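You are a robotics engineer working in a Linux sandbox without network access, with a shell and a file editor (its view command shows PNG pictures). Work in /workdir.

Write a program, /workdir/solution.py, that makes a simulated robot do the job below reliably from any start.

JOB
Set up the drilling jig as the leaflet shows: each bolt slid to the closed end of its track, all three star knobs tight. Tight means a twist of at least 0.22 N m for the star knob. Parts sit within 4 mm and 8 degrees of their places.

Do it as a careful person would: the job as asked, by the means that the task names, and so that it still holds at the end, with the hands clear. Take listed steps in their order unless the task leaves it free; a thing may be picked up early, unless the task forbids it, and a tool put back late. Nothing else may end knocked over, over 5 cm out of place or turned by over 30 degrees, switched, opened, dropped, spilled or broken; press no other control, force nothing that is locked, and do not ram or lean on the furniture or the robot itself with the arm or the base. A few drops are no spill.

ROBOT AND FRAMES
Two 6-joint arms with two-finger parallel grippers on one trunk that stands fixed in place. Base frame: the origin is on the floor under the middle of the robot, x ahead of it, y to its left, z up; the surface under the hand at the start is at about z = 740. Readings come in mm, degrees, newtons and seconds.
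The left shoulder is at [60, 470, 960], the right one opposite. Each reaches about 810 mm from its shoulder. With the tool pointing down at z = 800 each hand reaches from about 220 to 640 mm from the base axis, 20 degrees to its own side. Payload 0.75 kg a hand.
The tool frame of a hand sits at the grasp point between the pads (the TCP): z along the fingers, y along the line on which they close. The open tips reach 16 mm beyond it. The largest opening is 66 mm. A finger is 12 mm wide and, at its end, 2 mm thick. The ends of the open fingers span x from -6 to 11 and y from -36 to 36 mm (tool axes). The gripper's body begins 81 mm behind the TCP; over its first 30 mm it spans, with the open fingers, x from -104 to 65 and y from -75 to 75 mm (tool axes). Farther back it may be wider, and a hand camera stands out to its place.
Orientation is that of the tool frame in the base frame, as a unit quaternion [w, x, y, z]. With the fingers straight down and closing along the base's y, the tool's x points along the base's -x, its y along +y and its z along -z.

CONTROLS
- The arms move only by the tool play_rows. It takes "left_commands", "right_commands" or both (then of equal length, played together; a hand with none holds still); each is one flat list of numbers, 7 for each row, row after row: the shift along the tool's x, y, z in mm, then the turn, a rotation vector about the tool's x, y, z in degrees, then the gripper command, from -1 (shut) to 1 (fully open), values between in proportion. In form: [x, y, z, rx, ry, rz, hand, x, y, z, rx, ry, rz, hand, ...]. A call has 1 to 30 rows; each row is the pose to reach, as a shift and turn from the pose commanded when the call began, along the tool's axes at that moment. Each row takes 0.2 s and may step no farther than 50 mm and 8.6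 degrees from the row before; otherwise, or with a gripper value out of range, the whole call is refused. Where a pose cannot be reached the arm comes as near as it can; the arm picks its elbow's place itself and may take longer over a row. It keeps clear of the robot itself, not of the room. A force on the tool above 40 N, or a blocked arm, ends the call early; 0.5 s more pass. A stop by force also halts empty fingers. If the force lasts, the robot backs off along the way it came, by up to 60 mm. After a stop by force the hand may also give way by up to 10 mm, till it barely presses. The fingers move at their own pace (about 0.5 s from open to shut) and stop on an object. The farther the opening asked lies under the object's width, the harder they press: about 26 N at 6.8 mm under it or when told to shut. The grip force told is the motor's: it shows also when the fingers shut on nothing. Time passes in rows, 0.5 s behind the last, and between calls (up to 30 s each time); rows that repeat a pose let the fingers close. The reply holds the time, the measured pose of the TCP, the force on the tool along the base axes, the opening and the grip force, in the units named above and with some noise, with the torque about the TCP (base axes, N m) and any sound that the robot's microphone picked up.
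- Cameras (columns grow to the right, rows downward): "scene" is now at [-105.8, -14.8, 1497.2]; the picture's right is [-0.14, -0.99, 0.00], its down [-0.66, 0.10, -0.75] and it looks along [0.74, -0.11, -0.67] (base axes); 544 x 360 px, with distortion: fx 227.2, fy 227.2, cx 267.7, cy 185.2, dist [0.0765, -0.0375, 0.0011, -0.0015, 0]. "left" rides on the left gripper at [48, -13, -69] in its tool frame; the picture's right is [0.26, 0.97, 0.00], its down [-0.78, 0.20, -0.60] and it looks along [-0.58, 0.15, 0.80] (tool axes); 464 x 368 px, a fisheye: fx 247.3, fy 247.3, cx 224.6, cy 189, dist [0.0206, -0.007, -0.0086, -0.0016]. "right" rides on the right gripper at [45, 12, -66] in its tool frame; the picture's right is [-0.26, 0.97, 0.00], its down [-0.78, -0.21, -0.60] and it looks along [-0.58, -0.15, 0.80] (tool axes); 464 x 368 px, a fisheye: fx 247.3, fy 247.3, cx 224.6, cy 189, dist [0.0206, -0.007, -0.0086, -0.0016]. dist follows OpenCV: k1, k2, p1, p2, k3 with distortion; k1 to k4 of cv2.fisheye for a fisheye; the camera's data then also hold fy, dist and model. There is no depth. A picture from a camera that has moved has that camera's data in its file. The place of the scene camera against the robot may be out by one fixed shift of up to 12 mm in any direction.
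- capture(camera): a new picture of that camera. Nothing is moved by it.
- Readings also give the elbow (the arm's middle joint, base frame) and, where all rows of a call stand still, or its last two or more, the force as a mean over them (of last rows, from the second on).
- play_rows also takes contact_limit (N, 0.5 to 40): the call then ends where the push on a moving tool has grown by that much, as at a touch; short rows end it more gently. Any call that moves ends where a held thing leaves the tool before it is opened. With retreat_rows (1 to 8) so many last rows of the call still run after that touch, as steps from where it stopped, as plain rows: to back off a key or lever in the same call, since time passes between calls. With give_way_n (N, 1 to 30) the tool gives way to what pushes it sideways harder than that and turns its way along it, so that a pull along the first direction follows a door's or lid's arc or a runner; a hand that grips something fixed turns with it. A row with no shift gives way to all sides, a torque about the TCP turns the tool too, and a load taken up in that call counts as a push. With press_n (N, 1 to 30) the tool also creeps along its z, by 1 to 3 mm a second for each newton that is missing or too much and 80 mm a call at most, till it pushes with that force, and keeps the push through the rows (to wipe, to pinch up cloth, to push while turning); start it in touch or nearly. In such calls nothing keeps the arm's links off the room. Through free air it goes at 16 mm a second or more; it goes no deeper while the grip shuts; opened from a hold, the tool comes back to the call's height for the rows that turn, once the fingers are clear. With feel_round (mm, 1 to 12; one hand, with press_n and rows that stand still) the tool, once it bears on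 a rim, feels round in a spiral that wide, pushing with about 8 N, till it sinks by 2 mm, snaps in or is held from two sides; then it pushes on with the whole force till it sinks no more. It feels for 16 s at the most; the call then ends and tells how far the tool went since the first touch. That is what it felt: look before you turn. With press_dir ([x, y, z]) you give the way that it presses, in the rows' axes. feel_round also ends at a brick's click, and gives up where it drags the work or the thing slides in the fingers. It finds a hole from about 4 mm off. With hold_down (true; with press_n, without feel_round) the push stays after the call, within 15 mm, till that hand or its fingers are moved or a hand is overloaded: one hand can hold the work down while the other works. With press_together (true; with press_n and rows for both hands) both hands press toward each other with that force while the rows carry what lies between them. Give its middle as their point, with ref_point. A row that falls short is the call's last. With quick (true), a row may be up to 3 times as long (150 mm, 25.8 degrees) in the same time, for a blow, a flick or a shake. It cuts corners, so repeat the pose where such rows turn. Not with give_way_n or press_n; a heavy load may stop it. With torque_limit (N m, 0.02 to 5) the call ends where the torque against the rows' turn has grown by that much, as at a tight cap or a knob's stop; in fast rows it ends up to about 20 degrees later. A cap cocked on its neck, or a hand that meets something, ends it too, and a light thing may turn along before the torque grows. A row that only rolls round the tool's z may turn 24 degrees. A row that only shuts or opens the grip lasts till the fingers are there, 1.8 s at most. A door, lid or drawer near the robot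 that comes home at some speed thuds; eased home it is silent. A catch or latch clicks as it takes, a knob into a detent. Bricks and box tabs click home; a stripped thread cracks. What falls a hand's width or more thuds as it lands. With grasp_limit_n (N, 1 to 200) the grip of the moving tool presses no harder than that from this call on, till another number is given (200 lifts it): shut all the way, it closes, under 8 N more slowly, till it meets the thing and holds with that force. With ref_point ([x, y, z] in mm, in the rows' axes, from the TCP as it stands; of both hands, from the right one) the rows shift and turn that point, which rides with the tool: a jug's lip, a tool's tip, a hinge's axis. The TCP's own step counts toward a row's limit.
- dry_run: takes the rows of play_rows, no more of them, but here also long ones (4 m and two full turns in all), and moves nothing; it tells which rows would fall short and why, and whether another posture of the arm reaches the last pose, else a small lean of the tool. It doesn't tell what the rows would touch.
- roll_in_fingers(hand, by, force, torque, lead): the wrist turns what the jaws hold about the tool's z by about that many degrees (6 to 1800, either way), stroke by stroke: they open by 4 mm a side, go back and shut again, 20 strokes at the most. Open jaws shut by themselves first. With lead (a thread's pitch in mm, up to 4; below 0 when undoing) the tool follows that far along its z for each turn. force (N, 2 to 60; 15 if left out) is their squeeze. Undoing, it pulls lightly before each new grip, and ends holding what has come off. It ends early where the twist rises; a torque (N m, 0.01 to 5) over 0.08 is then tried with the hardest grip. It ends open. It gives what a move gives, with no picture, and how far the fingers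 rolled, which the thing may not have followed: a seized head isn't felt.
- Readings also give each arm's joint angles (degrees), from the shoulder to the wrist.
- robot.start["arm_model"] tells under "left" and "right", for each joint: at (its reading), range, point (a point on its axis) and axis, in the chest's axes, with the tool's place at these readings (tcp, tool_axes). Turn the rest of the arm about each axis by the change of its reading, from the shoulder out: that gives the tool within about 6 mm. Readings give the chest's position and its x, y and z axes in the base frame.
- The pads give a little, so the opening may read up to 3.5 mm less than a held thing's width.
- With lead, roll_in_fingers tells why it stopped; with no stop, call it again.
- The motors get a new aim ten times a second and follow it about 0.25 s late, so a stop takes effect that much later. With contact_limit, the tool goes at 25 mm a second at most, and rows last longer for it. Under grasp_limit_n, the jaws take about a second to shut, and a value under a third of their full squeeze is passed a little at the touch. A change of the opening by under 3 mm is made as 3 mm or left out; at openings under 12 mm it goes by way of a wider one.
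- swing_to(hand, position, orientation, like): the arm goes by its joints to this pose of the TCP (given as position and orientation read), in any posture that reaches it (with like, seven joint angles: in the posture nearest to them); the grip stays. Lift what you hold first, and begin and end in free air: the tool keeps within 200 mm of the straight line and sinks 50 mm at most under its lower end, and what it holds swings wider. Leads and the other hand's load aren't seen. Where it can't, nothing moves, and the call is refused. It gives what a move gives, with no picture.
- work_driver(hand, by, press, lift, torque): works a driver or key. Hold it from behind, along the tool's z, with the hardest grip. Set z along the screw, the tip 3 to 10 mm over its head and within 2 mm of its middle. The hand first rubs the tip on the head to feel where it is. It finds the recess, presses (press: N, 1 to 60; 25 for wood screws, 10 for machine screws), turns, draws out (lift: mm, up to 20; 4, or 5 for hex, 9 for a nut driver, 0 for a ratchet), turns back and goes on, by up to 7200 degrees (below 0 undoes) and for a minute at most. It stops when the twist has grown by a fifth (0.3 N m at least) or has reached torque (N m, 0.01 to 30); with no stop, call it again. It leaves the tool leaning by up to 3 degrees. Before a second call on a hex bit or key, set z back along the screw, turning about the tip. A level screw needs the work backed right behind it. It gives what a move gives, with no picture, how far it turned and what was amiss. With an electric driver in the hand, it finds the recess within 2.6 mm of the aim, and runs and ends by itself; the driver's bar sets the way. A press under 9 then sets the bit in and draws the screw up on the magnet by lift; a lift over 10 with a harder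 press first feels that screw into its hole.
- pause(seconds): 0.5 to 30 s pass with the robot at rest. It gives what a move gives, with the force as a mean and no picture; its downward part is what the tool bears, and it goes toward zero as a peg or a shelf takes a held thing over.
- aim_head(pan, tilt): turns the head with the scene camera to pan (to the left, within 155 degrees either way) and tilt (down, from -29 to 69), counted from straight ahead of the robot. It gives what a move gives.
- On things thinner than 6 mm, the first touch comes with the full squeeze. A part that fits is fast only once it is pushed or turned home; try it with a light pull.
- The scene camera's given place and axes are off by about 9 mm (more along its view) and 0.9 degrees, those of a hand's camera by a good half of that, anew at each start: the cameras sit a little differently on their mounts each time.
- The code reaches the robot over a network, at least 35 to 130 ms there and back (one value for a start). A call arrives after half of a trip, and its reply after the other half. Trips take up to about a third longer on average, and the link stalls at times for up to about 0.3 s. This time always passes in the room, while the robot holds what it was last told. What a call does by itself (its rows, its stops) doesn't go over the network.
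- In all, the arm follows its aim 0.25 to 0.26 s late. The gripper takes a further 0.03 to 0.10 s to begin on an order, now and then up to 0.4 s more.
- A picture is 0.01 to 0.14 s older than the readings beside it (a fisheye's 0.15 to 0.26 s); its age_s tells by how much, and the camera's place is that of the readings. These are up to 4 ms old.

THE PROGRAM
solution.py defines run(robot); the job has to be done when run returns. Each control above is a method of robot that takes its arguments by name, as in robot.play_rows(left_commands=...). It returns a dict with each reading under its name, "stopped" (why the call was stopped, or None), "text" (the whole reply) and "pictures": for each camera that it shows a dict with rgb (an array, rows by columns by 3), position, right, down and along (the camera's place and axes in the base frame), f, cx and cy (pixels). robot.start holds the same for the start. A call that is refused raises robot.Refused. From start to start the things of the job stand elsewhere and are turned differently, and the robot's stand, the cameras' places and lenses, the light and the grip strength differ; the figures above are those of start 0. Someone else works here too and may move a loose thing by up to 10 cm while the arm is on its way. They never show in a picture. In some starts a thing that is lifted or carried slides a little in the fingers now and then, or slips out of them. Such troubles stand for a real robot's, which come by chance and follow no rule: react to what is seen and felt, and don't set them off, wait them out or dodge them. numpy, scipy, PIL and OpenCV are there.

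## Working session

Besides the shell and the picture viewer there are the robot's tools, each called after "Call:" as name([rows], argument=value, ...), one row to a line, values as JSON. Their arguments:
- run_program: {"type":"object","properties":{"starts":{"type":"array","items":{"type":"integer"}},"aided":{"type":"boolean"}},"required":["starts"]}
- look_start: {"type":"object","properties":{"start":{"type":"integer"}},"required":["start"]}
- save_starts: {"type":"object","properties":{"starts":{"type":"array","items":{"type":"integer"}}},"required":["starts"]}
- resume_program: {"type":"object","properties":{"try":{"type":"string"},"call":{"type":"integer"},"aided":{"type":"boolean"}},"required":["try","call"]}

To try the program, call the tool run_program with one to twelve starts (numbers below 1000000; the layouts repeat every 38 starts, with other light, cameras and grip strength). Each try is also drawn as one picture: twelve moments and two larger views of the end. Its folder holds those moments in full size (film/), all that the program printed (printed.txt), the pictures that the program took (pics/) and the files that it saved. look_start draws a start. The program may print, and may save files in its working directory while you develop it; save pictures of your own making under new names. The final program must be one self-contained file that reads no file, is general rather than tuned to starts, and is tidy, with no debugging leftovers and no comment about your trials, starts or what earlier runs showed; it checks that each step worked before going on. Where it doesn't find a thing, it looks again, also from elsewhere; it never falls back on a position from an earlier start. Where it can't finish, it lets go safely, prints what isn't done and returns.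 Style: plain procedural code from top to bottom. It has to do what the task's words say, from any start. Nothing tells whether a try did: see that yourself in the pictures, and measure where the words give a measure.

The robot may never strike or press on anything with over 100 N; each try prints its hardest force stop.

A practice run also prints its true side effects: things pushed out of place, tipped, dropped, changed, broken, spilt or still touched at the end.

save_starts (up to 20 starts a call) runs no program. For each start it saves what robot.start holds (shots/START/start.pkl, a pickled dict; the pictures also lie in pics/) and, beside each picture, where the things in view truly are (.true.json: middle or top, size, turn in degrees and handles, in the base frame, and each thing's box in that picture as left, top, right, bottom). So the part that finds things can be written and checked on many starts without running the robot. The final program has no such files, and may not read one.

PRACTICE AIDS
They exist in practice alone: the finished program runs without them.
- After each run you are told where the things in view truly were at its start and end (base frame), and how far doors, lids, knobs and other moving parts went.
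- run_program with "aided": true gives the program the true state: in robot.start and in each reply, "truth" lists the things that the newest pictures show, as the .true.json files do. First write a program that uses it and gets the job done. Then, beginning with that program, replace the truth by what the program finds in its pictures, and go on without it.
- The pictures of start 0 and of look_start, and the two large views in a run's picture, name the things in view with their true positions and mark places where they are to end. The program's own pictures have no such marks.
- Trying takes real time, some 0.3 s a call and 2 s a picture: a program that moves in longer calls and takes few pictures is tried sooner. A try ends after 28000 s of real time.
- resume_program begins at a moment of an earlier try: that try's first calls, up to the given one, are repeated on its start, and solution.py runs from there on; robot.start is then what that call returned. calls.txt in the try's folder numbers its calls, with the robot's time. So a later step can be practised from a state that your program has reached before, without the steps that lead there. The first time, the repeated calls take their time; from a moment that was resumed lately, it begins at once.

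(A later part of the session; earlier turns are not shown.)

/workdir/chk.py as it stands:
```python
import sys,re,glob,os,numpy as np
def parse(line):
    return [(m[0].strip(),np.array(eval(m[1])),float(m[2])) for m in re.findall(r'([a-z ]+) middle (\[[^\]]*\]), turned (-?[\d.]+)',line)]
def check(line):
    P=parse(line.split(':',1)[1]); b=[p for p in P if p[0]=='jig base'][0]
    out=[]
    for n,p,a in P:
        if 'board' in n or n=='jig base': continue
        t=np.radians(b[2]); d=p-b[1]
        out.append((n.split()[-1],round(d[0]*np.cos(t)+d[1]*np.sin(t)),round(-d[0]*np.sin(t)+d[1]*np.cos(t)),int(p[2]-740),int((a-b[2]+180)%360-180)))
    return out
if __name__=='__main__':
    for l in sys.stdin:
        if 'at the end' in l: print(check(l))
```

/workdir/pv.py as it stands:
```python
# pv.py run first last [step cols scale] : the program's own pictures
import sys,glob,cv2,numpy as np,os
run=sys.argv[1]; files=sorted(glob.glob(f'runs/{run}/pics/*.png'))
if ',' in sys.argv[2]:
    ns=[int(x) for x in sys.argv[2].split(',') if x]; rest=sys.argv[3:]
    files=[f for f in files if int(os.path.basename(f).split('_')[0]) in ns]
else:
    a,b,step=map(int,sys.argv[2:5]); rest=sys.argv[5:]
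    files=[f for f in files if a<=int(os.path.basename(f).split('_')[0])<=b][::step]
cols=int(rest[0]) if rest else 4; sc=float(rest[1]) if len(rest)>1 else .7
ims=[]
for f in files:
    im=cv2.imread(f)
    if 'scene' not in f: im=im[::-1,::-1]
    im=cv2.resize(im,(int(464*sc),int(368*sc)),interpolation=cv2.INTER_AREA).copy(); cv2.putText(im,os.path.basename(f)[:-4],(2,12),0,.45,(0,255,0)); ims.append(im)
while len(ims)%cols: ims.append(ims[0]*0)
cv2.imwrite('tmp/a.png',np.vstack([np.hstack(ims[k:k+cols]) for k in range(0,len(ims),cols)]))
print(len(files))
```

View /workdir/tmp/a.png

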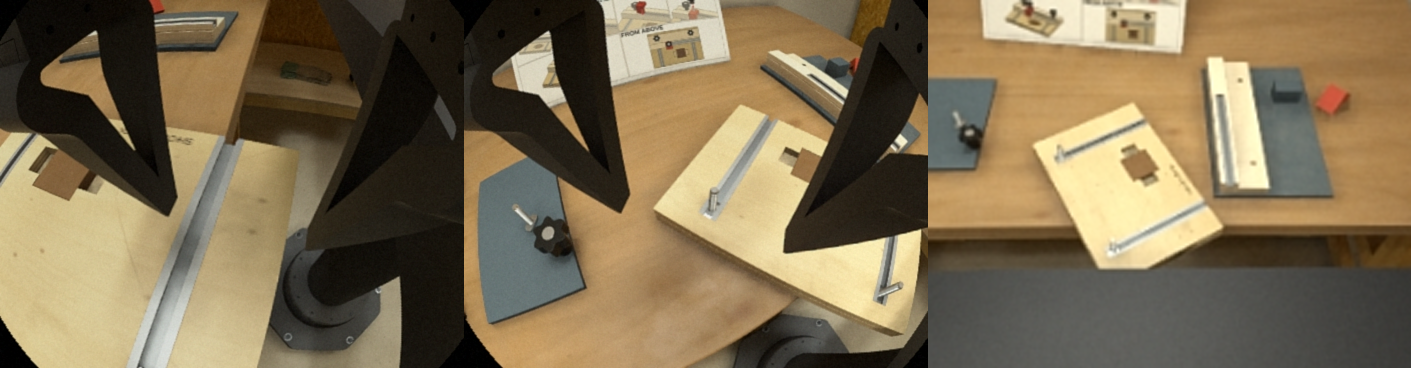

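Call:
run_program(starts=[3024,3025,3026,3027,3028,3029,3030,3031,3032,3033,3034,3035])

```text
start 3024: the program ran to its end; ended at 1285 s after 767 calls; force stops 0; side effects: none; picture: runs/050_start3024/film.png
truly, at the start (base frame, mm): jig base middle [456.0, 63.0, 753.0], turned -167.0 degrees; backing insert middle [351.0, -260.0, 754.0], turned -129.0 degrees; jig fence middle [450.0, -169.0, 765.0], turned -180.0 degrees; fence stop middle [365.0, -360.0, 751.0], turned 10.0 degrees; track bolt middle [390.0, 323.0, 769.0], turned -90.0 degrees; track bolt middle [443.0, 313.0, 769.0], turned -69.0 degrees; track bolt middle [540.0, 323.0, 769.0], turned -90.0 degrees; star knob middle [363.0, 407.0, 767.0], turned -77.0 degrees; star knob middle [465.0, 398.0, 767.0], turned 90.0 degrees; star knob middle [525.0, 494.0, 758.0], turned -74.0 degrees; fence board middle [450.0, -220.0, 761.0], turned -90.0 degrees; knob board middle [465.0, 360.0, 744.0], turned -90.0 degrees
truly, at the end (base frame, mm): jig base middle [410.0, 91.0, 753.0], turned -118.0 degrees; backing insert middle [363.0, 93.0, 760.0], turned -118.0 degrees; jig fence middle [452.0, 68.0, 782.0], turned -118.0 degrees; fence stop middle [442.0, 119.0, 792.0], turned -119.0 degrees; star knob middle [516.0, 148.0, 802.0], turned 141.0 degrees; star knob middle [422.0, -29.0, 802.0], turned 85.0 degrees; star knob middle [448.0, 114.0, 834.0], turned -153.0 degrees; knob board middle [465.0, 360.0, 744.0], turned -90.0 degrees; fence board middle [450.0, -220.0, 761.0], turned -90.0 degrees
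The jig is set up.

start 3025: the program ran to its end; ended at 1382 s after 827 calls; force stops 0; side effects: none; picture: runs/050_start3025/film.png
truly, at the start (base frame, mm): jig base middle [522.0, -35.0, 753.0], turned -175.0 degrees; backing insert middle [422.0, -405.0, 754.0], turned 51.0 degrees; jig fence middle [550.0, -269.0, 765.0], turned 180.0 degrees; fence stop middle [508.0, -450.0, 758.0], turned 29.0 degrees; track bolt middle [490.0, 223.0, 769.0], turned -90.0 degrees; track bolt middle [565.0, 223.0, 769.0], turned -90.0 degrees; track bolt middle [640.0, 223.0, 769.0], turned -90.0 degrees; star knob middle [488.0, 278.0, 767.0], turned 57.0 degrees; star knob middle [565.0, 298.0, 767.0], turned 90.0 degrees; star knob middle [640.0, 298.0, 767.0], turned 90.0 degrees; knob board middle [565.0, 260.0, 744.0], turned -90.0 degrees
truly, at the end (base frame, mm): jig base middle [453.0, -104.0, 752.0], turned 176.0 degrees; backing insert middle [435.0, -61.0, 759.0], turned -94.0 degrees; jig fence middle [449.0, -152.0, 781.0], turned 176.0 degrees; fence stop middle [490.0, -122.0, 791.0], turned 175.0 degrees; track bolt middle [489.0, -129.0, 810.0], turned -97.0 degrees; star knob middle [548.0, -179.0, 802.0], turned -147.0 degrees; star knob middle [348.0, -165.0, 800.0], turned 21.0 degrees; star knob middle [489.0, -129.0, 834.0], turned -153.0 degrees; fence board middle [550.0, -320.0, 761.0], turned -90.0 degrees; knob board middle [565.0, 260.0, 744.0], turned -90.0 degrees
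The jig is set up.

start 3026: the program ran to its end; ended at 1374 s after 865 calls; force stops 0; side effects: none; picture: runs/050_start3026/film.png
truly, at the start (base frame, mm): jig base middle [499.0, 25.0, 753.0], turned -109.0 degrees; backing insert middle [426.0, -412.0, 745.0], turned 100.0 degrees; jig fence middle [475.0, -229.0, 765.0], turned 4.0 degrees; fence stop middle [491.0, -353.0, 760.0], turned 70.0 degrees; track bolt middle [364.0, 313.0, 748.0], turned 84.0 degrees; track bolt middle [515.0, 272.0, 769.0], turned -90.0 degrees; track bolt middle [576.0, 265.0, 769.0], turned 118.0 degrees; star knob middle [440.0, 348.0, 767.0], turned 90.0 degrees; star knob middle [515.0, 348.0, 767.0], turned 90.0 degrees; star knob middle [605.0, 467.0, 758.0], turned 81.0 degrees; knob board middle [515.0, 310.0, 744.0], turned -90.0 degrees; fence board middle [500.0, -270.0, 761.0], turned -90.0 degrees
truly, at the end (base frame, mm): jig base middle [400.0, 65.0, 753.0], turned -106.0 degrees; backing insert middle [353.0, 57.0, 760.0], turned 74.0 degrees; jig fence middle [446.0, 52.0, 782.0], turned -106.0 degrees; fence stop middle [427.0, 99.0, 792.0], turned -106.0 degrees; star knob middle [492.0, 143.0, 802.0], turned -14.0 degrees; star knob middle [438.0, -50.0, 802.0], turned 94.0 degrees; star knob middle [433.0, 97.0, 834.0], turned 159.0 degrees; knob board middle [515.0, 310.0, 744.0], turned -90.0 degrees; fence board middle [500.0, -270.0, 761.0], turned -90.0 degrees
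The jig is set up.

start 3027: the program ran to its end; ended at 1250 s after 782 calls; force stops 0; side effects: none; picture: runs/050_start3027/film.png
truly, at the start (base frame, mm): jig base middle [503.0, -39.0, 753.0], turned 160.0 degrees; backing insert middle [419.0, -472.0, 753.0], turned 7.0 degrees; jig fence middle [485.0, -319.0, 765.0], turned 176.0 degrees; fence stop middle [380.0, -398.0, 760.0], turned 98.0 degrees; track bolt middle [448.0, 168.0, 769.0], turned -91.0 degrees; track bolt middle [542.0, 182.0, 769.0], turned 10.0 degrees; track bolt middle [598.0, 164.0, 769.0], turned -91.0 degrees; star knob middle [447.0, 230.0, 767.0], turned -28.0 degrees; star knob middle [561.0, 244.0, 767.0], turned -129.0 degrees; star knob middle [632.0, 288.0, 758.0], turned -108.0 degrees; knob board middle [524.0, 203.0, 744.0], turned -91.0 degrees; fence board middle [482.0, -370.0, 761.0], turned -94.0 degrees
truly, at the end (base frame, mm): jig base middle [394.0, -58.0, 753.0], turned 97.0 degrees; backing insert middle [433.0, -33.0, 760.0], turned 97.0 degrees; jig fence middle [346.0, -65.0, 782.0], turned 97.0 degrees; fence stop middle [383.0, -101.0, 792.0], turned 95.0 degrees; star knob middle [339.0, -166.0, 802.0], turned -3.0 degrees; star knob middle [314.0, 32.0, 802.0], turned 179.0 degrees; star knob middle [376.0, -101.0, 834.0], turned -123.0 degrees; fence board middle [482.0, -370.0, 761.0], turned -94.0 degrees; knob board middle [524.0, 203.0, 744.0], turned -91.0 degrees
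Trouble: the right arm was stopped (stopped in row 30 (right hand): the held thing left the tool; the commanded pose is now the measured one)
The jig is set up.

start 3028: the program ran to its end; ended at 1328 s after 836 calls; force stops 0; side effects: none; picture: runs/050_start3028/film.png
truly, at the start (base frame, mm): jig base middle [464.0, -46.0, 753.0], turned -93.0 degrees; backing insert middle [605.0, -527.0, 745.0], turned 145.0 degrees; jig fence middle [500.0, -319.0, 765.0], turned -180.0 degrees; fence stop middle [630.0, -428.0, 760.0], turned -49.0 degrees; track bolt middle [422.0, 251.0, 769.0], turned -30.0 degrees; track bolt middle [515.0, 173.0, 769.0], turned -90.0 degrees; track bolt middle [590.0, 173.0, 769.0], turned -90.0 degrees; star knob middle [391.0, 154.0, 758.0], turned 62.0 degrees; star knob middle [515.0, 248.0, 767.0], turned 90.0 degrees; star knob middle [613.0, 356.0, 758.0], turned -110.0 degrees; fence board middle [500.0, -370.0, 761.0], turned -90.0 degrees; knob board middle [515.0, 210.0, 744.0], turned -90.0 degrees
truly, at the end (base frame, mm): jig base middle [394.0, -68.0, 753.0], turned -67.0 degrees; backing insert middle [363.0, -104.0, 760.0], turned 113.0 degrees; jig fence middle [439.0, -50.0, 782.0], turned -68.0 degrees; fence stop middle [394.0, -25.0, 792.0], turned -67.0 degrees; star knob middle [496.0, -134.0, 802.0], turned 130.0 degrees; star knob middle [418.0, 50.0, 802.0], turned 81.0 degrees; star knob middle [400.0, -23.0, 834.0], turned 18.0 degrees; fence board middle [500.0, -370.0, 761.0], turned -90.0 degrees; knob board middle [515.0, 210.0, 744.0], turned -90.0 degrees
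The jig is set up.

start 3029: the program ran to its end; ended at 1471 s after 861 calls; force stops 0; side effects: none; picture: runs/050_start3029/film.png
truly, at the start (base frame, mm): jig base middle [506.0, 74.0, 753.0], turned -75.0 degrees; backing insert middle [406.0, -300.0, 754.0], turned 109.0 degrees; jig fence middle [530.0, -175.0, 765.0], turned -172.0 degrees; fence stop middle [566.0, -340.0, 756.0], turned 15.0 degrees; track bolt middle [440.0, 323.0, 769.0], turned -90.0 degrees; track bolt middle [542.0, 314.0, 769.0], turned -166.0 degrees; track bolt middle [590.0, 323.0, 769.0], turned -90.0 degrees; star knob middle [456.0, 368.0, 767.0], turned -172.0 degrees; star knob middle [515.0, 398.0, 767.0], turned 90.0 degrees; star knob middle [591.0, 423.0, 767.0], turned 74.0 degrees; knob board middle [515.0, 360.0, 744.0], turned -90.0 degrees; fence board middle [500.0, -220.0, 761.0], turned -90.0 degrees
truly, at the end (base frame, mm): jig base middle [402.0, 77.0, 753.0], turned -120.0 degrees; backing insert middle [356.0, 81.0, 760.0], turned -30.0 degrees; jig fence middle [444.0, 54.0, 782.0], turned -120.0 degrees; fence stop middle [436.0, 105.0, 792.0], turned -122.0 degrees; star knob middle [510.0, 131.0, 802.0], turned -37.0 degrees; star knob middle [411.0, -43.0, 802.0], turned 81.0 degrees; star knob middle [441.0, 100.0, 834.0], turned -96.0 degrees; knob board middle [515.0, 360.0, 744.0], turned -90.0 degrees; fence board middle [500.0, -220.0, 761.0], turned -90.0 degrees
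Trouble: the right arm was stopped (stopped in row 8 (right hand): the held thing left the tool; the commanded pose is now the measured one)
Trouble: the fence has slid in the fingers
Trouble: the right arm was stopped (stopped in row 5 (right hand): the held thing left the tool; the commanded pose is now the measured one)
Trouble: the fence is not where it was
The jig is set up.

start 3030: the program ran to its end; ended at 1179 s after 749 calls; force stops 0; side effects: none; picture: runs/050_start3030/film.png
truly, at the start (base frame, mm): jig base middle [407.0, 160.0, 753.0], turned -2.0 degrees; backing insert middle [361.0, -206.0, 754.0], turned -6.0 degrees; jig fence middle [450.0, -119.0, 765.0], turned -180.0 degrees; fence stop middle [426.0, -295.0, 756.0], turned -33.0 degrees; track bolt middle [356.0, 393.0, 769.0], turned 43.0 degrees; track bolt middle [465.0, 373.0, 769.0], turned -90.0 degrees; track bolt middle [540.0, 373.0, 769.0], turned -90.0 degrees; star knob middle [375.0, 450.0, 767.0], turned -35.0 degrees; star knob middle [465.0, 448.0, 767.0], turned 90.0 degrees; star knob middle [539.0, 464.0, 767.0], turned 152.0 degrees; fence board middle [450.0, -170.0, 761.0], turned -90.0 degrees; knob board middle [465.0, 410.0, 744.0], turned -90.0 degrees; leaflet middle [757.0, 94.0, 873.0], turned -98.0 degrees
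truly, at the end (base frame, mm): jig base middle [392.0, 173.0, 753.0], turned 19.0 degrees; backing insert middle [425.0, 140.0, 760.0], turned 20.0 degrees; jig fence middle [376.0, 218.0, 782.0], turned 19.0 degrees; fence stop middle [349.0, 174.0, 792.0], turned 18.0 degrees; star knob middle [275.0, 203.0, 802.0], turned 73.0 degrees; star knob middle [347.0, 181.0, 834.0], turned 40.0 degrees; star knob middle [464.0, 269.0, 802.0], turned -25.0 degrees; knob board middle [465.0, 410.0, 744.0], turned -90.0 degrees; fence board middle [450.0, -170.0, 761.0], turned -90.0 degrees
The jig is set up.

start 3031: the program ran to its end; ended at 1315 s after 789 calls; force stops 0; side effects: none; picture: runs/050_start3031/film.png
truly, at the start (base frame, mm): jig base middle [495.0, 34.0, 753.0], turned -165.0 degrees; backing insert middle [534.0, -414.0, 745.0], turned 124.0 degrees; jig fence middle [500.0, -219.0, 765.0], turned -180.0 degrees; fence stop middle [512.0, -326.0, 760.0], turned -90.0 degrees; track bolt middle [370.0, 262.0, 745.0], turned -33.0 degrees; track bolt middle [515.0, 273.0, 769.0], turned -90.0 degrees; track bolt middle [590.0, 273.0, 769.0], turned -90.0 degrees; star knob middle [409.0, 365.0, 767.0], turned -180.0 degrees; star knob middle [492.0, 339.0, 767.0], turned -27.0 degrees; star knob middle [635.0, 386.0, 758.0], turned 17.0 degrees; fence board middle [500.0, -270.0, 761.0], turned -90.0 degrees; knob board middle [515.0, 310.0, 744.0], turned -90.0 degrees
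truly, at the end (base frame, mm): jig base middle [417.0, 13.0, 753.0], turned -103.0 degrees; backing insert middle [372.0, 2.0, 760.0], turned -13.0 degrees; jig fence middle [464.0, 2.0, 782.0], turned -103.0 degrees; fence stop middle [442.0, 48.0, 792.0], turned -103.0 degrees; star knob middle [449.0, 47.0, 834.0], turned 10.0 degrees; star knob middle [506.0, 95.0, 802.0], turned -109.0 degrees; star knob middle [461.0, -100.0, 802.0], turned 36.0 degrees; knob board middle [517.0, 310.0, 744.0], turned -90.0 degrees; fence board middle [500.0, -270.0, 761.0], turned -90.0 degrees
Trouble: the bolt lies too near the base
The jig is set up.

start 3032: the program ran to its end; ended at 1269 s after 779 calls; force stops 0; side effects: none; picture: runs/050_start3032/film.png
truly, at the start (base frame, mm): jig base middle [536.0, -48.0, 753.0], turned 93.0 degrees; backing insert middle [442.0, -359.0, 754.0], turned -55.0 degrees; jig fence middle [550.0, -269.0, 765.0], turned -180.0 degrees; fence stop middle [472.0, -417.0, 756.0], turned -18.0 degrees; track bolt middle [507.0, 237.0, 769.0], turned 47.0 degrees; track bolt middle [546.0, 236.0, 769.0], turned -94.0 degrees; track bolt middle [640.0, 223.0, 769.0], turned -90.0 degrees; star knob middle [462.0, 320.0, 767.0], turned 178.0 degrees; star knob middle [565.0, 298.0, 767.0], turned 90.0 degrees; star knob middle [625.0, 314.0, 767.0], turned -105.0 degrees; knob board middle [565.0, 260.0, 744.0], turned -90.0 degrees
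truly, at the end (base frame, mm): jig base middle [447.0, -11.0, 753.0], turned 100.0 degrees; backing insert middle [485.0, 16.0, 760.0], turned 10.0 degrees; jig fence middle [400.0, -19.0, 782.0], turned 100.0 degrees; fence stop middle [438.0, -53.0, 792.0], turned 100.0 degrees; track bolt middle [432.0, -54.0, 811.0], turned -179.0 degrees; star knob middle [363.0, 76.0, 802.0], turned 9.0 degrees; star knob middle [398.0, -121.0, 802.0], turned 121.0 degrees; star knob middle [432.0, -54.0, 834.0], turned -149.0 degrees; fence board middle [550.0, -320.0, 761.0], turned -90.0 degrees; knob board middle [565.0, 260.0, 744.0], turned -90.0 degrees
The jig is set up.

start 3033: the program ran to its end; ended at 1420 s after 871 calls; force stops 0; side effects: none; picture: runs/050_start3033/film.png
truly, at the start (base frame, mm): jig base middle [487.0, 42.0, 753.0], turned -92.0 degrees; backing insert middle [368.0, -310.0, 754.0], turned 68.0 degrees; jig fence middle [522.0, -219.0, 765.0], turned 171.0 degrees; fence stop middle [574.0, -417.0, 763.0], turned -2.0 degrees; track bolt middle [371.0, 280.0, 748.0], turned 99.0 degrees; track bolt middle [478.0, 287.0, 769.0], turned -171.0 degrees; track bolt middle [565.0, 261.0, 769.0], turned 87.0 degrees; star knob middle [355.0, 235.0, 758.0], turned -176.0 degrees; star knob middle [466.0, 362.0, 767.0], turned -91.0 degrees; star knob middle [590.0, 346.0, 767.0], turned 95.0 degrees; knob board middle [518.0, 302.0, 744.0], turned -85.0 degrees; fence board middle [514.0, -269.0, 761.0], turned -99.0 degrees
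truly, at the end (base frame, mm): jig base middle [409.0, 43.0, 753.0], turned -85.0 degrees; backing insert middle [369.0, 20.0, 760.0], turned 95.0 degrees; jig fence middle [457.0, 47.0, 782.0], turned -85.0 degrees; fence stop middle [422.0, 84.0, 792.0], turned -86.0 degrees; star knob middle [429.0, 83.0, 834.0], turned 114.0 degrees; star knob middle [469.0, 148.0, 802.0], turned 177.0 degrees; star knob middle [485.0, -51.0, 802.0], turned -179.0 degrees; knob board middle [518.0, 302.0, 744.0], turned -85.0 degrees; fence board middle [515.0, -269.0, 761.0], turned -99.0 degrees
Trouble: no bolt can be brought to its place
Trouble: the bolt is not where it was
The jig is set up.

start 3034: the program ran to its end; ended at 1377 s after 847 calls; force stops 1, the hardest at 40 N; side effects: none; picture: runs/050_start3034/film.png
truly, at the start (base frame, mm): jig base middle [480.0, 77.0, 753.0], turned 57.0 degrees; backing insert middle [348.0, -283.0, 754.0], turned -87.0 degrees; jig fence middle [500.0, -169.0, 765.0], turned -180.0 degrees; fence stop middle [545.0, -357.0, 758.0], turned -6.0 degrees; track bolt middle [459.0, 316.0, 769.0], turned 33.0 degrees; track bolt middle [524.0, 322.0, 769.0], turned -89.0 degrees; track bolt middle [583.0, 323.0, 769.0], turned -22.0 degrees; star knob middle [431.0, 440.0, 758.0], turned 173.0 degrees; star knob middle [510.0, 412.0, 767.0], turned 171.0 degrees; star knob middle [598.0, 398.0, 767.0], turned 91.0 degrees; fence board middle [500.0, -220.0, 761.0], turned -90.0 degrees; knob board middle [523.0, 359.0, 744.0], turned -89.0 degrees
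truly, at the end (base frame, mm): jig base middle [374.0, 72.0, 753.0], turned 86.0 degrees; backing insert middle [417.0, 88.0, 761.0], turned 86.0 degrees; jig fence middle [326.0, 75.0, 782.0], turned 86.0 degrees; fence stop middle [356.0, 33.0, 792.0], turned 85.0 degrees; star knob middle [313.0, 176.0, 803.0], turned 141.0 degrees; star knob middle [299.0, -24.0, 801.0], turned 114.0 degrees; star knob middle [348.0, 34.0, 834.0], turned 169.0 degrees; knob board middle [524.0, 359.0, 744.0], turned -89.0 degrees; fence board middle [500.0, -220.0, 761.0], turned -90.0 degrees
Trouble: the right arm was stopped (stopped in row 5 (right hand): the held thing left the tool; the commanded pose is now the measured one)
Trouble: the right arm was stopped (stopped in row 14 (right hand): the force on the tool passed its limit at 40 N (the readings are from after the stop); the commanded pose is now the measured one)
The jig is set up.

start 3035: the program ran to its end; ended at 1457 s after 864 calls; force stops 0; side effects: none; picture: runs/050_start3035/film.png
truly, at the start (base frame, mm): jig base middle [568.0, 31.0, 753.0], turned -120.0 degrees; backing insert middle [451.0, -345.0, 754.0], turned -137.0 degrees; jig fence middle [550.0, -219.0, 765.0], turned -180.0 degrees; fence stop middle [448.0, -440.0, 751.0], turned 156.0 degrees; track bolt middle [423.0, 264.0, 745.0], turned 7.0 degrees; track bolt middle [588.0, 264.0, 769.0], turned 35.0 degrees; track bolt middle [639.0, 273.0, 769.0], turned -91.0 degrees; star knob middle [498.0, 314.0, 767.0], turned 115.0 degrees; star knob middle [565.0, 349.0, 767.0], turned 89.0 degrees; star knob middle [631.0, 393.0, 758.0], turned -54.0 degrees
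truly, at the end (base frame, mm): jig base middle [443.0, 37.0, 753.0], turned -105.0 degrees; backing insert middle [398.0, 28.0, 760.0], turned 165.0 degrees; jig fence middle [490.0, 26.0, 782.0], turned -105.0 degrees; fence stop middle [469.0, 72.0, 792.0], turned -103.0 degrees; star knob middle [534.0, 117.0, 802.0], turned 10.0 degrees; star knob middle [483.0, -77.0, 802.0], turned 100.0 degrees; star knob middle [476.0, 71.0, 834.0], turned 158.0 degrees; knob board middle [565.0, 312.0, 744.0], turned -91.0 degrees; fence board middle [550.0, -270.0, 761.0], turned -90.0 degrees
Trouble: the bolt lies too near the base
Trouble: the stop has slid in the fingers
Trouble: the left arm was stopped (stopped in row 1 (left hand): the held thing left the tool; the commanded pose is now the measured one)
The jig is set up.
```

```bash
cd /workdir; cat > tmp/e050.txt <<'E'
truly, at the end (base frame, mm): jig base middle [410.0, 91.0, 753.0], turned -118.0 degrees; backing insert middle [363.0, 93.0, 760.0], turned -118.0 degrees; jig fence middle [452.0, 68.0, 782.0], turned -118.0 degrees; fence stop middle [442.0, 119.0, 792.0], turned -119.0 degrees; star knob middle [516.0, 148.0, 802.0], turned 141.0 degrees; star knob middle [422.0, -29.0, 802.0], turned 85.0 degrees; star knob middle [448.0, 114.0, 834.0], turned -153.0 degrees
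truly, at the end (base frame, mm): jig base middle [453.0, -104.0, 752.0], turned 176.0 degrees; backing insert middle [435.0, -61.0, 759.0], turned -94.0 degrees; jig fence middle [449.0, -152.0, 781.0], turned 176.0 degrees; fence stop middle [490.0, -122.0, 791.0], turned 175.0 degrees; track bolt middle [489.0, -129.0, 810.0], turned -97.0 degrees; star knob middle [548.0, -179.0, 802.0], turned -147.0 degrees; star knob middle [348.0, -165.0, 800.0], turned 21.0 degrees; star knob middle [489.0, -129.0, 834.0], turned -153.0 degrees
truly, at the end (base frame, mm): jig base middle [400.0, 65.0, 753.0], turned -106.0 degrees; backing insert middle [353.0, 57.0, 760.0], turned 74.0 degrees; jig fence middle [446.0, 52.0, 782.0], turned -106.0 degrees; fence stop middle [427.0, 99.0, 792.0], turned -106.0 degrees; star knob middle [492.0, 143.0, 802.0], turned -14.0 degrees; star knob middle [438.0, -50.0, 802.0], turned 94.0 degrees; star knob middle [433.0, 97.0, 834.0], turned 159.0 degrees
truly, at the end (base frame, mm): jig base middle [394.0, -58.0, 753.0], turned 97.0 degrees; backing insert middle [433.0, -33.0, 760.0], turned 97.0 degrees; jig fence middle [346.0, -65.0, 782.0], turned 97.0 degrees; fence stop middle [383.0, -101.0, 792.0], turned 95.0 degrees; star knob middle [339.0, -166.0, 802.0], turned -3.0 degrees; star knob middle [314.0, 32.0, 802.0], turned 179.0 degrees; star knob middle [376.0, -101.0, 834.0], turned -123.0 degrees
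truly, at the end (base frame, mm): jig base middle [394.0, -68.0, 753.0], turned -67.0 degrees; backing insert middle [363.0, -104.0, 760.0], turned 113.0 degrees; jig fence middle [439.0, -50.0, 782.0], turned -68.0 degrees; fence stop middle [394.0, -25.0, 792.0], turned -67.0 degrees; star knob middle [496.0, -134.0, 802.0], turned 130.0 degrees; star knob middle [418.0, 50.0, 802.0], turned 81.0 degrees; star knob middle [400.0, -23.0, 834.0], turned 18.0 degrees
truly, at the end (base frame, mm): jig base middle [402.0, 77.0, 753.0], turned -120.0 degrees; backing insert middle [356.0, 81.0, 760.0], turned -30.0 degrees; jig fence middle [444.0, 54.0, 782.0], turned -120.0 degrees; fence stop middle [436.0, 105.0, 792.0], turned -122.0 degrees; star knob middle [510.0, 131.0, 802.0], turned -37.0 degrees; star knob middle [411.0, -43.0, 802.0], turned 81.0 degrees; star knob middle [441.0, 100.0, 834.0], turned -96.0 degrees
truly, at the end (base frame, mm): jig base middle [392.0, 173.0, 753.0], turned 19.0 degrees; backing insert middle [425.0, 140.0, 760.0], turned 20.0 degrees; jig fence middle [376.0, 218.0, 782.0], turned 19.0 degrees; fence stop middle [349.0, 174.0, 792.0], turned 18.0 degrees; star knob middle [275.0, 203.0, 802.0], turned 73.0 degrees; star knob middle [347.0, 181.0, 834.0], turned 40.0 degrees; star knob middle [464.0, 269.0, 802.0], turned -25.0 degrees
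truly, at the end (base frame, mm): jig base middle [417.0, 13.0, 753.0], turned -103.0 degrees; backing insert middle [372.0, 2.0, 760.0], turned -13.0 degrees; jig fence middle [464.0, 2.0, 782.0], turned -103.0 degrees; fence stop middle [442.0, 48.0, 792.0], turned -103.0 degrees; star knob middle [449.0, 47.0, 834.0], turned 10.0 degrees; star knob middle [506.0, 95.0, 802.0], turned -109.0 degrees; star knob middle [461.0, -100.0, 802.0], turned 36.0 degrees
truly, at the end (base frame, mm): jig base middle [447.0, -11.0, 753.0], turned 100.0 degrees; backing insert middle [485.0, 16.0, 760.0], turned 10.0 degrees; jig fence middle [400.0, -19.0, 782.0], turned 100.0 degrees; fence stop middle [438.0, -53.0, 792.0], turned 100.0 degrees; track bolt middle [432.0, -54.0, 811.0], turned -179.0 degrees; star knob middle [363.0, 76.0, 802.0], turned 9.0 degrees; star knob middle [398.0, -121.0, 802.0], turned 121.0 degrees; star knob middle [432.0, -54.0, 834.0], turned -149.0 degrees
truly, at the end (base frame, mm): jig base middle [409.0, 43.0, 753.0], turned -85.0 degrees; backing insert middle [369.0, 20.0, 760.0], turned 95.0 degrees; jig fence middle [457.0, 47.0, 782.0], turned -85.0 degrees; fence stop middle [422.0, 84.0, 792.0], turned -86.0 degrees; star knob middle [429.0, 83.0, 834.0], turned 114.0 degrees; star knob middle [469.0, 148.0, 802.0], turned 177.0 degrees; star knob middle [485.0, -51.0, 802.0], turned -179.0 degrees
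truly, at the end (base frame, mm): jig base middle [374.0, 72.0, 753.0], turned 86.0 degrees; backing insert middle [417.0, 88.0, 761.0], turned 86.0 degrees; jig fence middle [326.0, 75.0, 782.0], turned 86.0 degrees; fence stop middle [356.0, 33.0, 792.0], turned 85.0 degrees; star knob middle [313.0, 176.0, 803.0], turned 141.0 degrees; star knob middle [299.0, -24.0, 801.0], turned 114.0 degrees; star knob middle [348.0, 34.0, 834.0], turned 169.0 degrees
truly, at the end (base frame, mm): jig base middle [443.0, 37.0, 753.0], turned -105.0 degrees; backing insert middle [398.0, 28.0, 760.0], turned 165.0 degrees; jig fence middle [490.0, 26.0, 782.0], turned -105.0 degrees; fence stop middle [469.0, 72.0, 792.0], turned -103.0 degrees; star knob middle [534.0, 117.0, 802.0], turned 10.0 degrees; star knob middle [483.0, -77.0, 802.0], turned 100.0 degrees; star knob middle [476.0, 71.0, 834.0], turned 158.0 degrees
E
python chk.py < tmp/e050.txt; cmp solution.py runs/050_start3034/solution.py && cmp solution.py sol_049.py && echo same; grep -n "open(\|pickle\|truth\|imwrite\|import " solution.py
for r in 050_start3027 050_start3029 050_start3034 050_start3035; do echo $r; ls runs/$r/pics | grep png | sort -n | tr '\n' ' ' | sed 's/.png//g; s/_left/L/g; s/_right/R/g; s/_scene/S/g'; echo; done
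```

```text
[('insert', 20, -42, 20, 0), ('fence', 1, 48, 42, 0), ('stop', -40, 15, 52, -1), ('knob', -100, 67, 62, -101), ('knob', 100, 67, 62, -157), ('knob', -38, 23, 94, -35)]
[('insert', 21, -42, 19, 90), ('fence', 1, 48, 41, 0), ('stop', -38, 15, 51, -1), ('bolt', -38, 22, 70, 87), ('knob', -100, 68, 62, 37), ('knob', 100, 68, 60, -155), ('knob', -38, 22, 94, 31)]
[('insert', 21, -43, 20, -180), ('fence', 0, 48, 42, 0), ('stop', -40, 17, 52, 0), ('knob', -100, 67, 62, 92), ('knob', 100, 68, 62, -160), ('knob', -40, 23, 94, -95)]
[('insert', 20, -42, 20, 0), ('fence', -1, 48, 42, 0), ('stop', -41, 16, 52, -2), ('knob', -100, 68, 62, -100), ('knob', 99, 68, 62, 82), ('knob', -40, 23, 94, 140)]
[('insert', 21, -43, 20, -180), ('fence', 1, 48, 42, -1), ('stop', -40, 17, 52, 0), ('knob', 101, 68, 62, -163), ('knob', -99, 68, 62, 148), ('knob', -39, 23, 94, 85)]
[('insert', 20, -42, 20, 90), ('fence', -1, 48, 42, 0), ('stop', -41, 15, 52, -2), ('knob', -101, 67, 62, 83), ('knob', 99, 68, 62, -159), ('knob', -39, 22, 94, 24)]
[('insert', 20, -42, 20, 1), ('fence', 0, 48, 42, 0), ('stop', -40, 15, 52, -1), ('knob', -101, 66, 62, 54), ('knob', -40, 22, 94, 21), ('knob', 99, 67, 62, -44)]
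[('insert', 21, -41, 20, 90), ('fence', 0, 48, 42, 0), ('stop', -40, 16, 52, 0), ('knob', -40, 24, 94, 113), ('knob', -100, 68, 62, -6), ('knob', 100, 68, 62, 139)]
[('insert', 20, -42, 20, -90), ('fence', 0, 48, 42, 0), ('stop', -40, 16, 52, 0), ('bolt', -40, 22, 71, 81), ('knob', 100, 68, 62, -91), ('knob', -100, 67, 62, 21), ('knob', -40, 22, 94, 111)]
[('insert', 19, -42, 20, -180), ('fence', 0, 48, 42, 0), ('stop', -40, 17, 52, -1), ('knob', -38, 23, 94, -161), ('knob', -99, 69, 62, -98), ('knob', 100, 68, 62, -94)]
[('insert', 19, -42, 21, 0), ('fence', 0, 48, 42, 0), ('stop', -40, 15, 52, -1), ('knob', 99, 68, 63, 55), ('knob', -101, 68, 61, 28), ('knob', -40, 23, 94, 83)]
[('insert', 20, -41, 20, -90), ('fence', -2, 48, 42, 0), ('stop', -41, 16, 52, 2), ('knob', -101, 67, 62, 115), ('knob', 100, 68, 62, -155), ('knob', -41, 23, 94, -97)]
same
5:import cv2
6:import numpy as np
7:from numpy.linalg import inv, norm
8:from scipy.optimize import least_squares
9:from scipy.spatial import ConvexHull
10:from scipy.spatial.transform import Rotation
050_start3027
000L 000R 000S 002L 005R 007S 010L 012L 015L 019L 023R 026R 029R 032R 035S 036S 038L 041L 043L 046L 048L 051L 055R 058R 060R 062R 065R 067R 070R 086L 090R 106R 109R 116R 121R 133R 138R 142R 151L 153L 155L 164L 173R 181R 189R 194R 199R 218R 224R 228R 238R 244R 249L 255L 266L 271L 277L 291L 295L 299L 309L 315L 318R 325R 330R 353R 362R 367R 379R 392L 395L 397L 403L 407L 414L 420L 422L 431L 440L 450L 457L 466L 474L 486L 489L 491L 497L 504R 512R 517R 529R 534R 537R 546R 554R 563R 570R 578R 587R 596R 600L 607L 614L 618L 623L 638L 642L 648R 659R 665R 667R 674R 679R 686R 690R 700R 712R 714R 717L 725L 732R 739R 744R 751R 756R 770R 776R 778R 786R 794R 803R 810R 819R 827R 836R 
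050_start3029
000L 000R 000S 002L 005R 007S 010L 013L 016L 019L 023R 026R 030R 033R 036S 037S 039L 042L 044L 047L 049L 052L 056R 059R 061R 063R 066R 068R 072L 089L 093R 100R 107L 115L 119L 129L 134L 138L 146L 153L 158L 163L 177L 181L 185L 195L 202L 204L 210L 219L 224L 229L 247L 252L 257R 269R 275R 282R 288R 290R 304L 308R 310R 312R 314R 316R 320L 323R 333R 336R 342L 345R 349L 351L 360L 366L 370R 382L 386R 388R 390R 392R 394R 397L 401R 403R 407L 410R 412R 414R 417R 419R 422L 425R 434R 440R 450R 465L 467L 469L 476L 483R 489R 493R 505R 510R 512R 522R 531R 540R 549R 558R 567R 579R 583L 585L 594L 598L 609L 614L 616L 625L 634L 643L 651L 659L 668L 676L 687L 692L 700L 708L 713L 718L 733L 739L 743L 752L 758L 762R 770R 777L 786L 789L 797L 808L 810L 812L 824L 828L 840L 845L 847L 856L 864L 873L 882L 890L 898L 907L 918L 
050_start3034
000L 000R 000S 002L 005R 007S 009L 014L 018L 022L 026R 029R 032R 036R 040S 041S 043L 046L 048L 051L 053L 055L 059R 061R 064R 066R 068R 071R 075L 090L 093L 106L 110R 117R 124L 135L 139L 153L 160R 164L 170L 177R 180R 186R 193R 199R 206R 220R 225R 230R 239R 245R 249L 256L 266L 271L 279L 295L 300L 304L 314L 320L 323R 334R 336R 338R 340R 342R 346L 349R 351R 358R 363R 365R 371R 376R 399R 412R 425L 427L 429L 436L 440L 453L 458L 460L 470L 478L 487L 496L 506L 514L 523L 527L 530L 536L 541L 550L 556L 558L 567L 575L 584L 593L 602L 611L 621L 626R 641L 643L 653L 661L 666L 671L 685L 690L 694L 703L 709L 712R 720R 726L 735L 740L 748L 752L 763L 778R 780R 783L 792L 796L 815L 825L 830L 832L 841L 849L 857L 865L 874L 882L 891L 901L 
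050_start3035
000L 000R 000S 002L 005R 007S 010L 013L 016L 020L 026R 028R 031R 037R 040S 041S 043L 046L 048L 051L 053L 056L 060R 062R 065R 067R 069R 072R 076L 094L 098R 107R 114L 124L 128L 143L 149L 151L 160L 167L 172L 178L 191L 196L 200L 210L 216L 220L 229L 238L 243L 250L 266L 269L 275R 287R 294R 296R 303R 309R 319R 333L 335L 337L 344L 350R 358R 363R 369R 373R 385R 390R 392R 401R 410R 419R 428R 437R 444R 455R 459L 461L 469L 474L 484L 489L 491L 500L 510L 519L 528L 537L 546L 555L 567L 573R 586R 589L 593R 605R 608L 611L 618L 625R 633R 638R 645R 652R 657R 662R 678R 683R 690L 692L 702L 708L 712R 721R 730L 738L 740L 745L 747L 752L 763L 765L 767L 769L 771L 773L 777L 783L 788L 798L 810L 812L 814L 822L 828L 836L 841L 843L 853L 861L 869L 877L 885L 893L 902L 911L 921L 
```

View /workdir/runs/050_start3034/film.png

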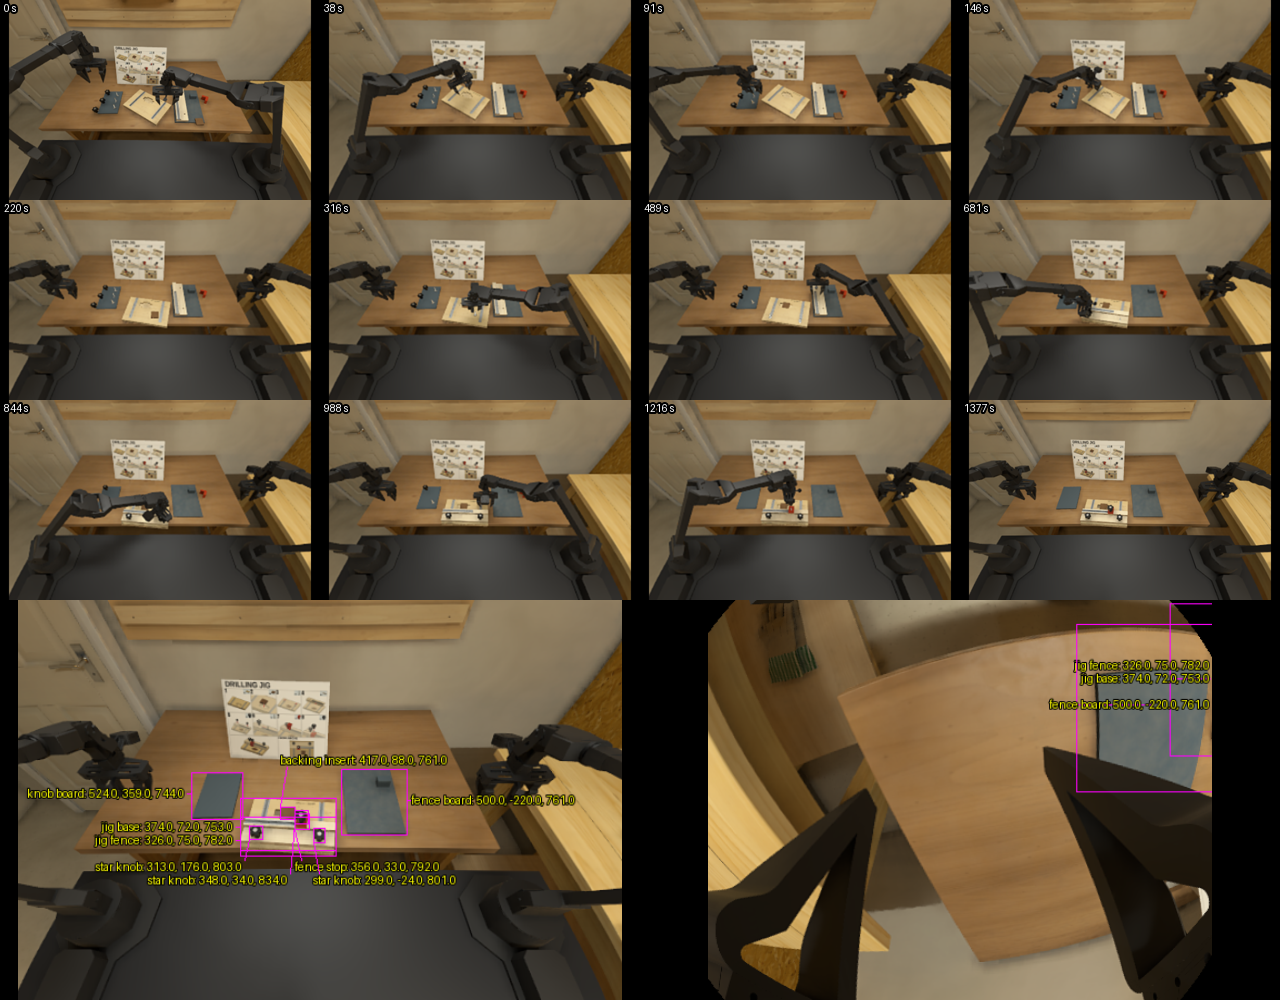

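```bash
cd /workdir; python pv.py 050_start3034 320,323,334,336,338,340,342,346,349,351,358,363,365,371,376,399,412,425 6 0.5; cp tmp/a.png tmp/b.png; python pv.py 050_start3027 133,138,142,151,153,155,164,173,315,318,325,330,353,362,367,379,392,395,489,491,497,504,648,659,665,667,674,700,712,714 6 0.5; cp tmp/a.png tmp/c.png; python pv.py 050_start3035 678,683,690,692,702,708,712,721,730,738,740,745,747,752,763,765,767,769,771,773,777,783,788,798 6 0.5; cp tmp/a.png tmp/d.png; python pv.py 050_start3029 288,290,304,308,320,323,333,336,342,345,349,351,360,366,370,382,386,397,401,403,407,422,425,434 6 0.5
```

```text
18
30
24
24
```

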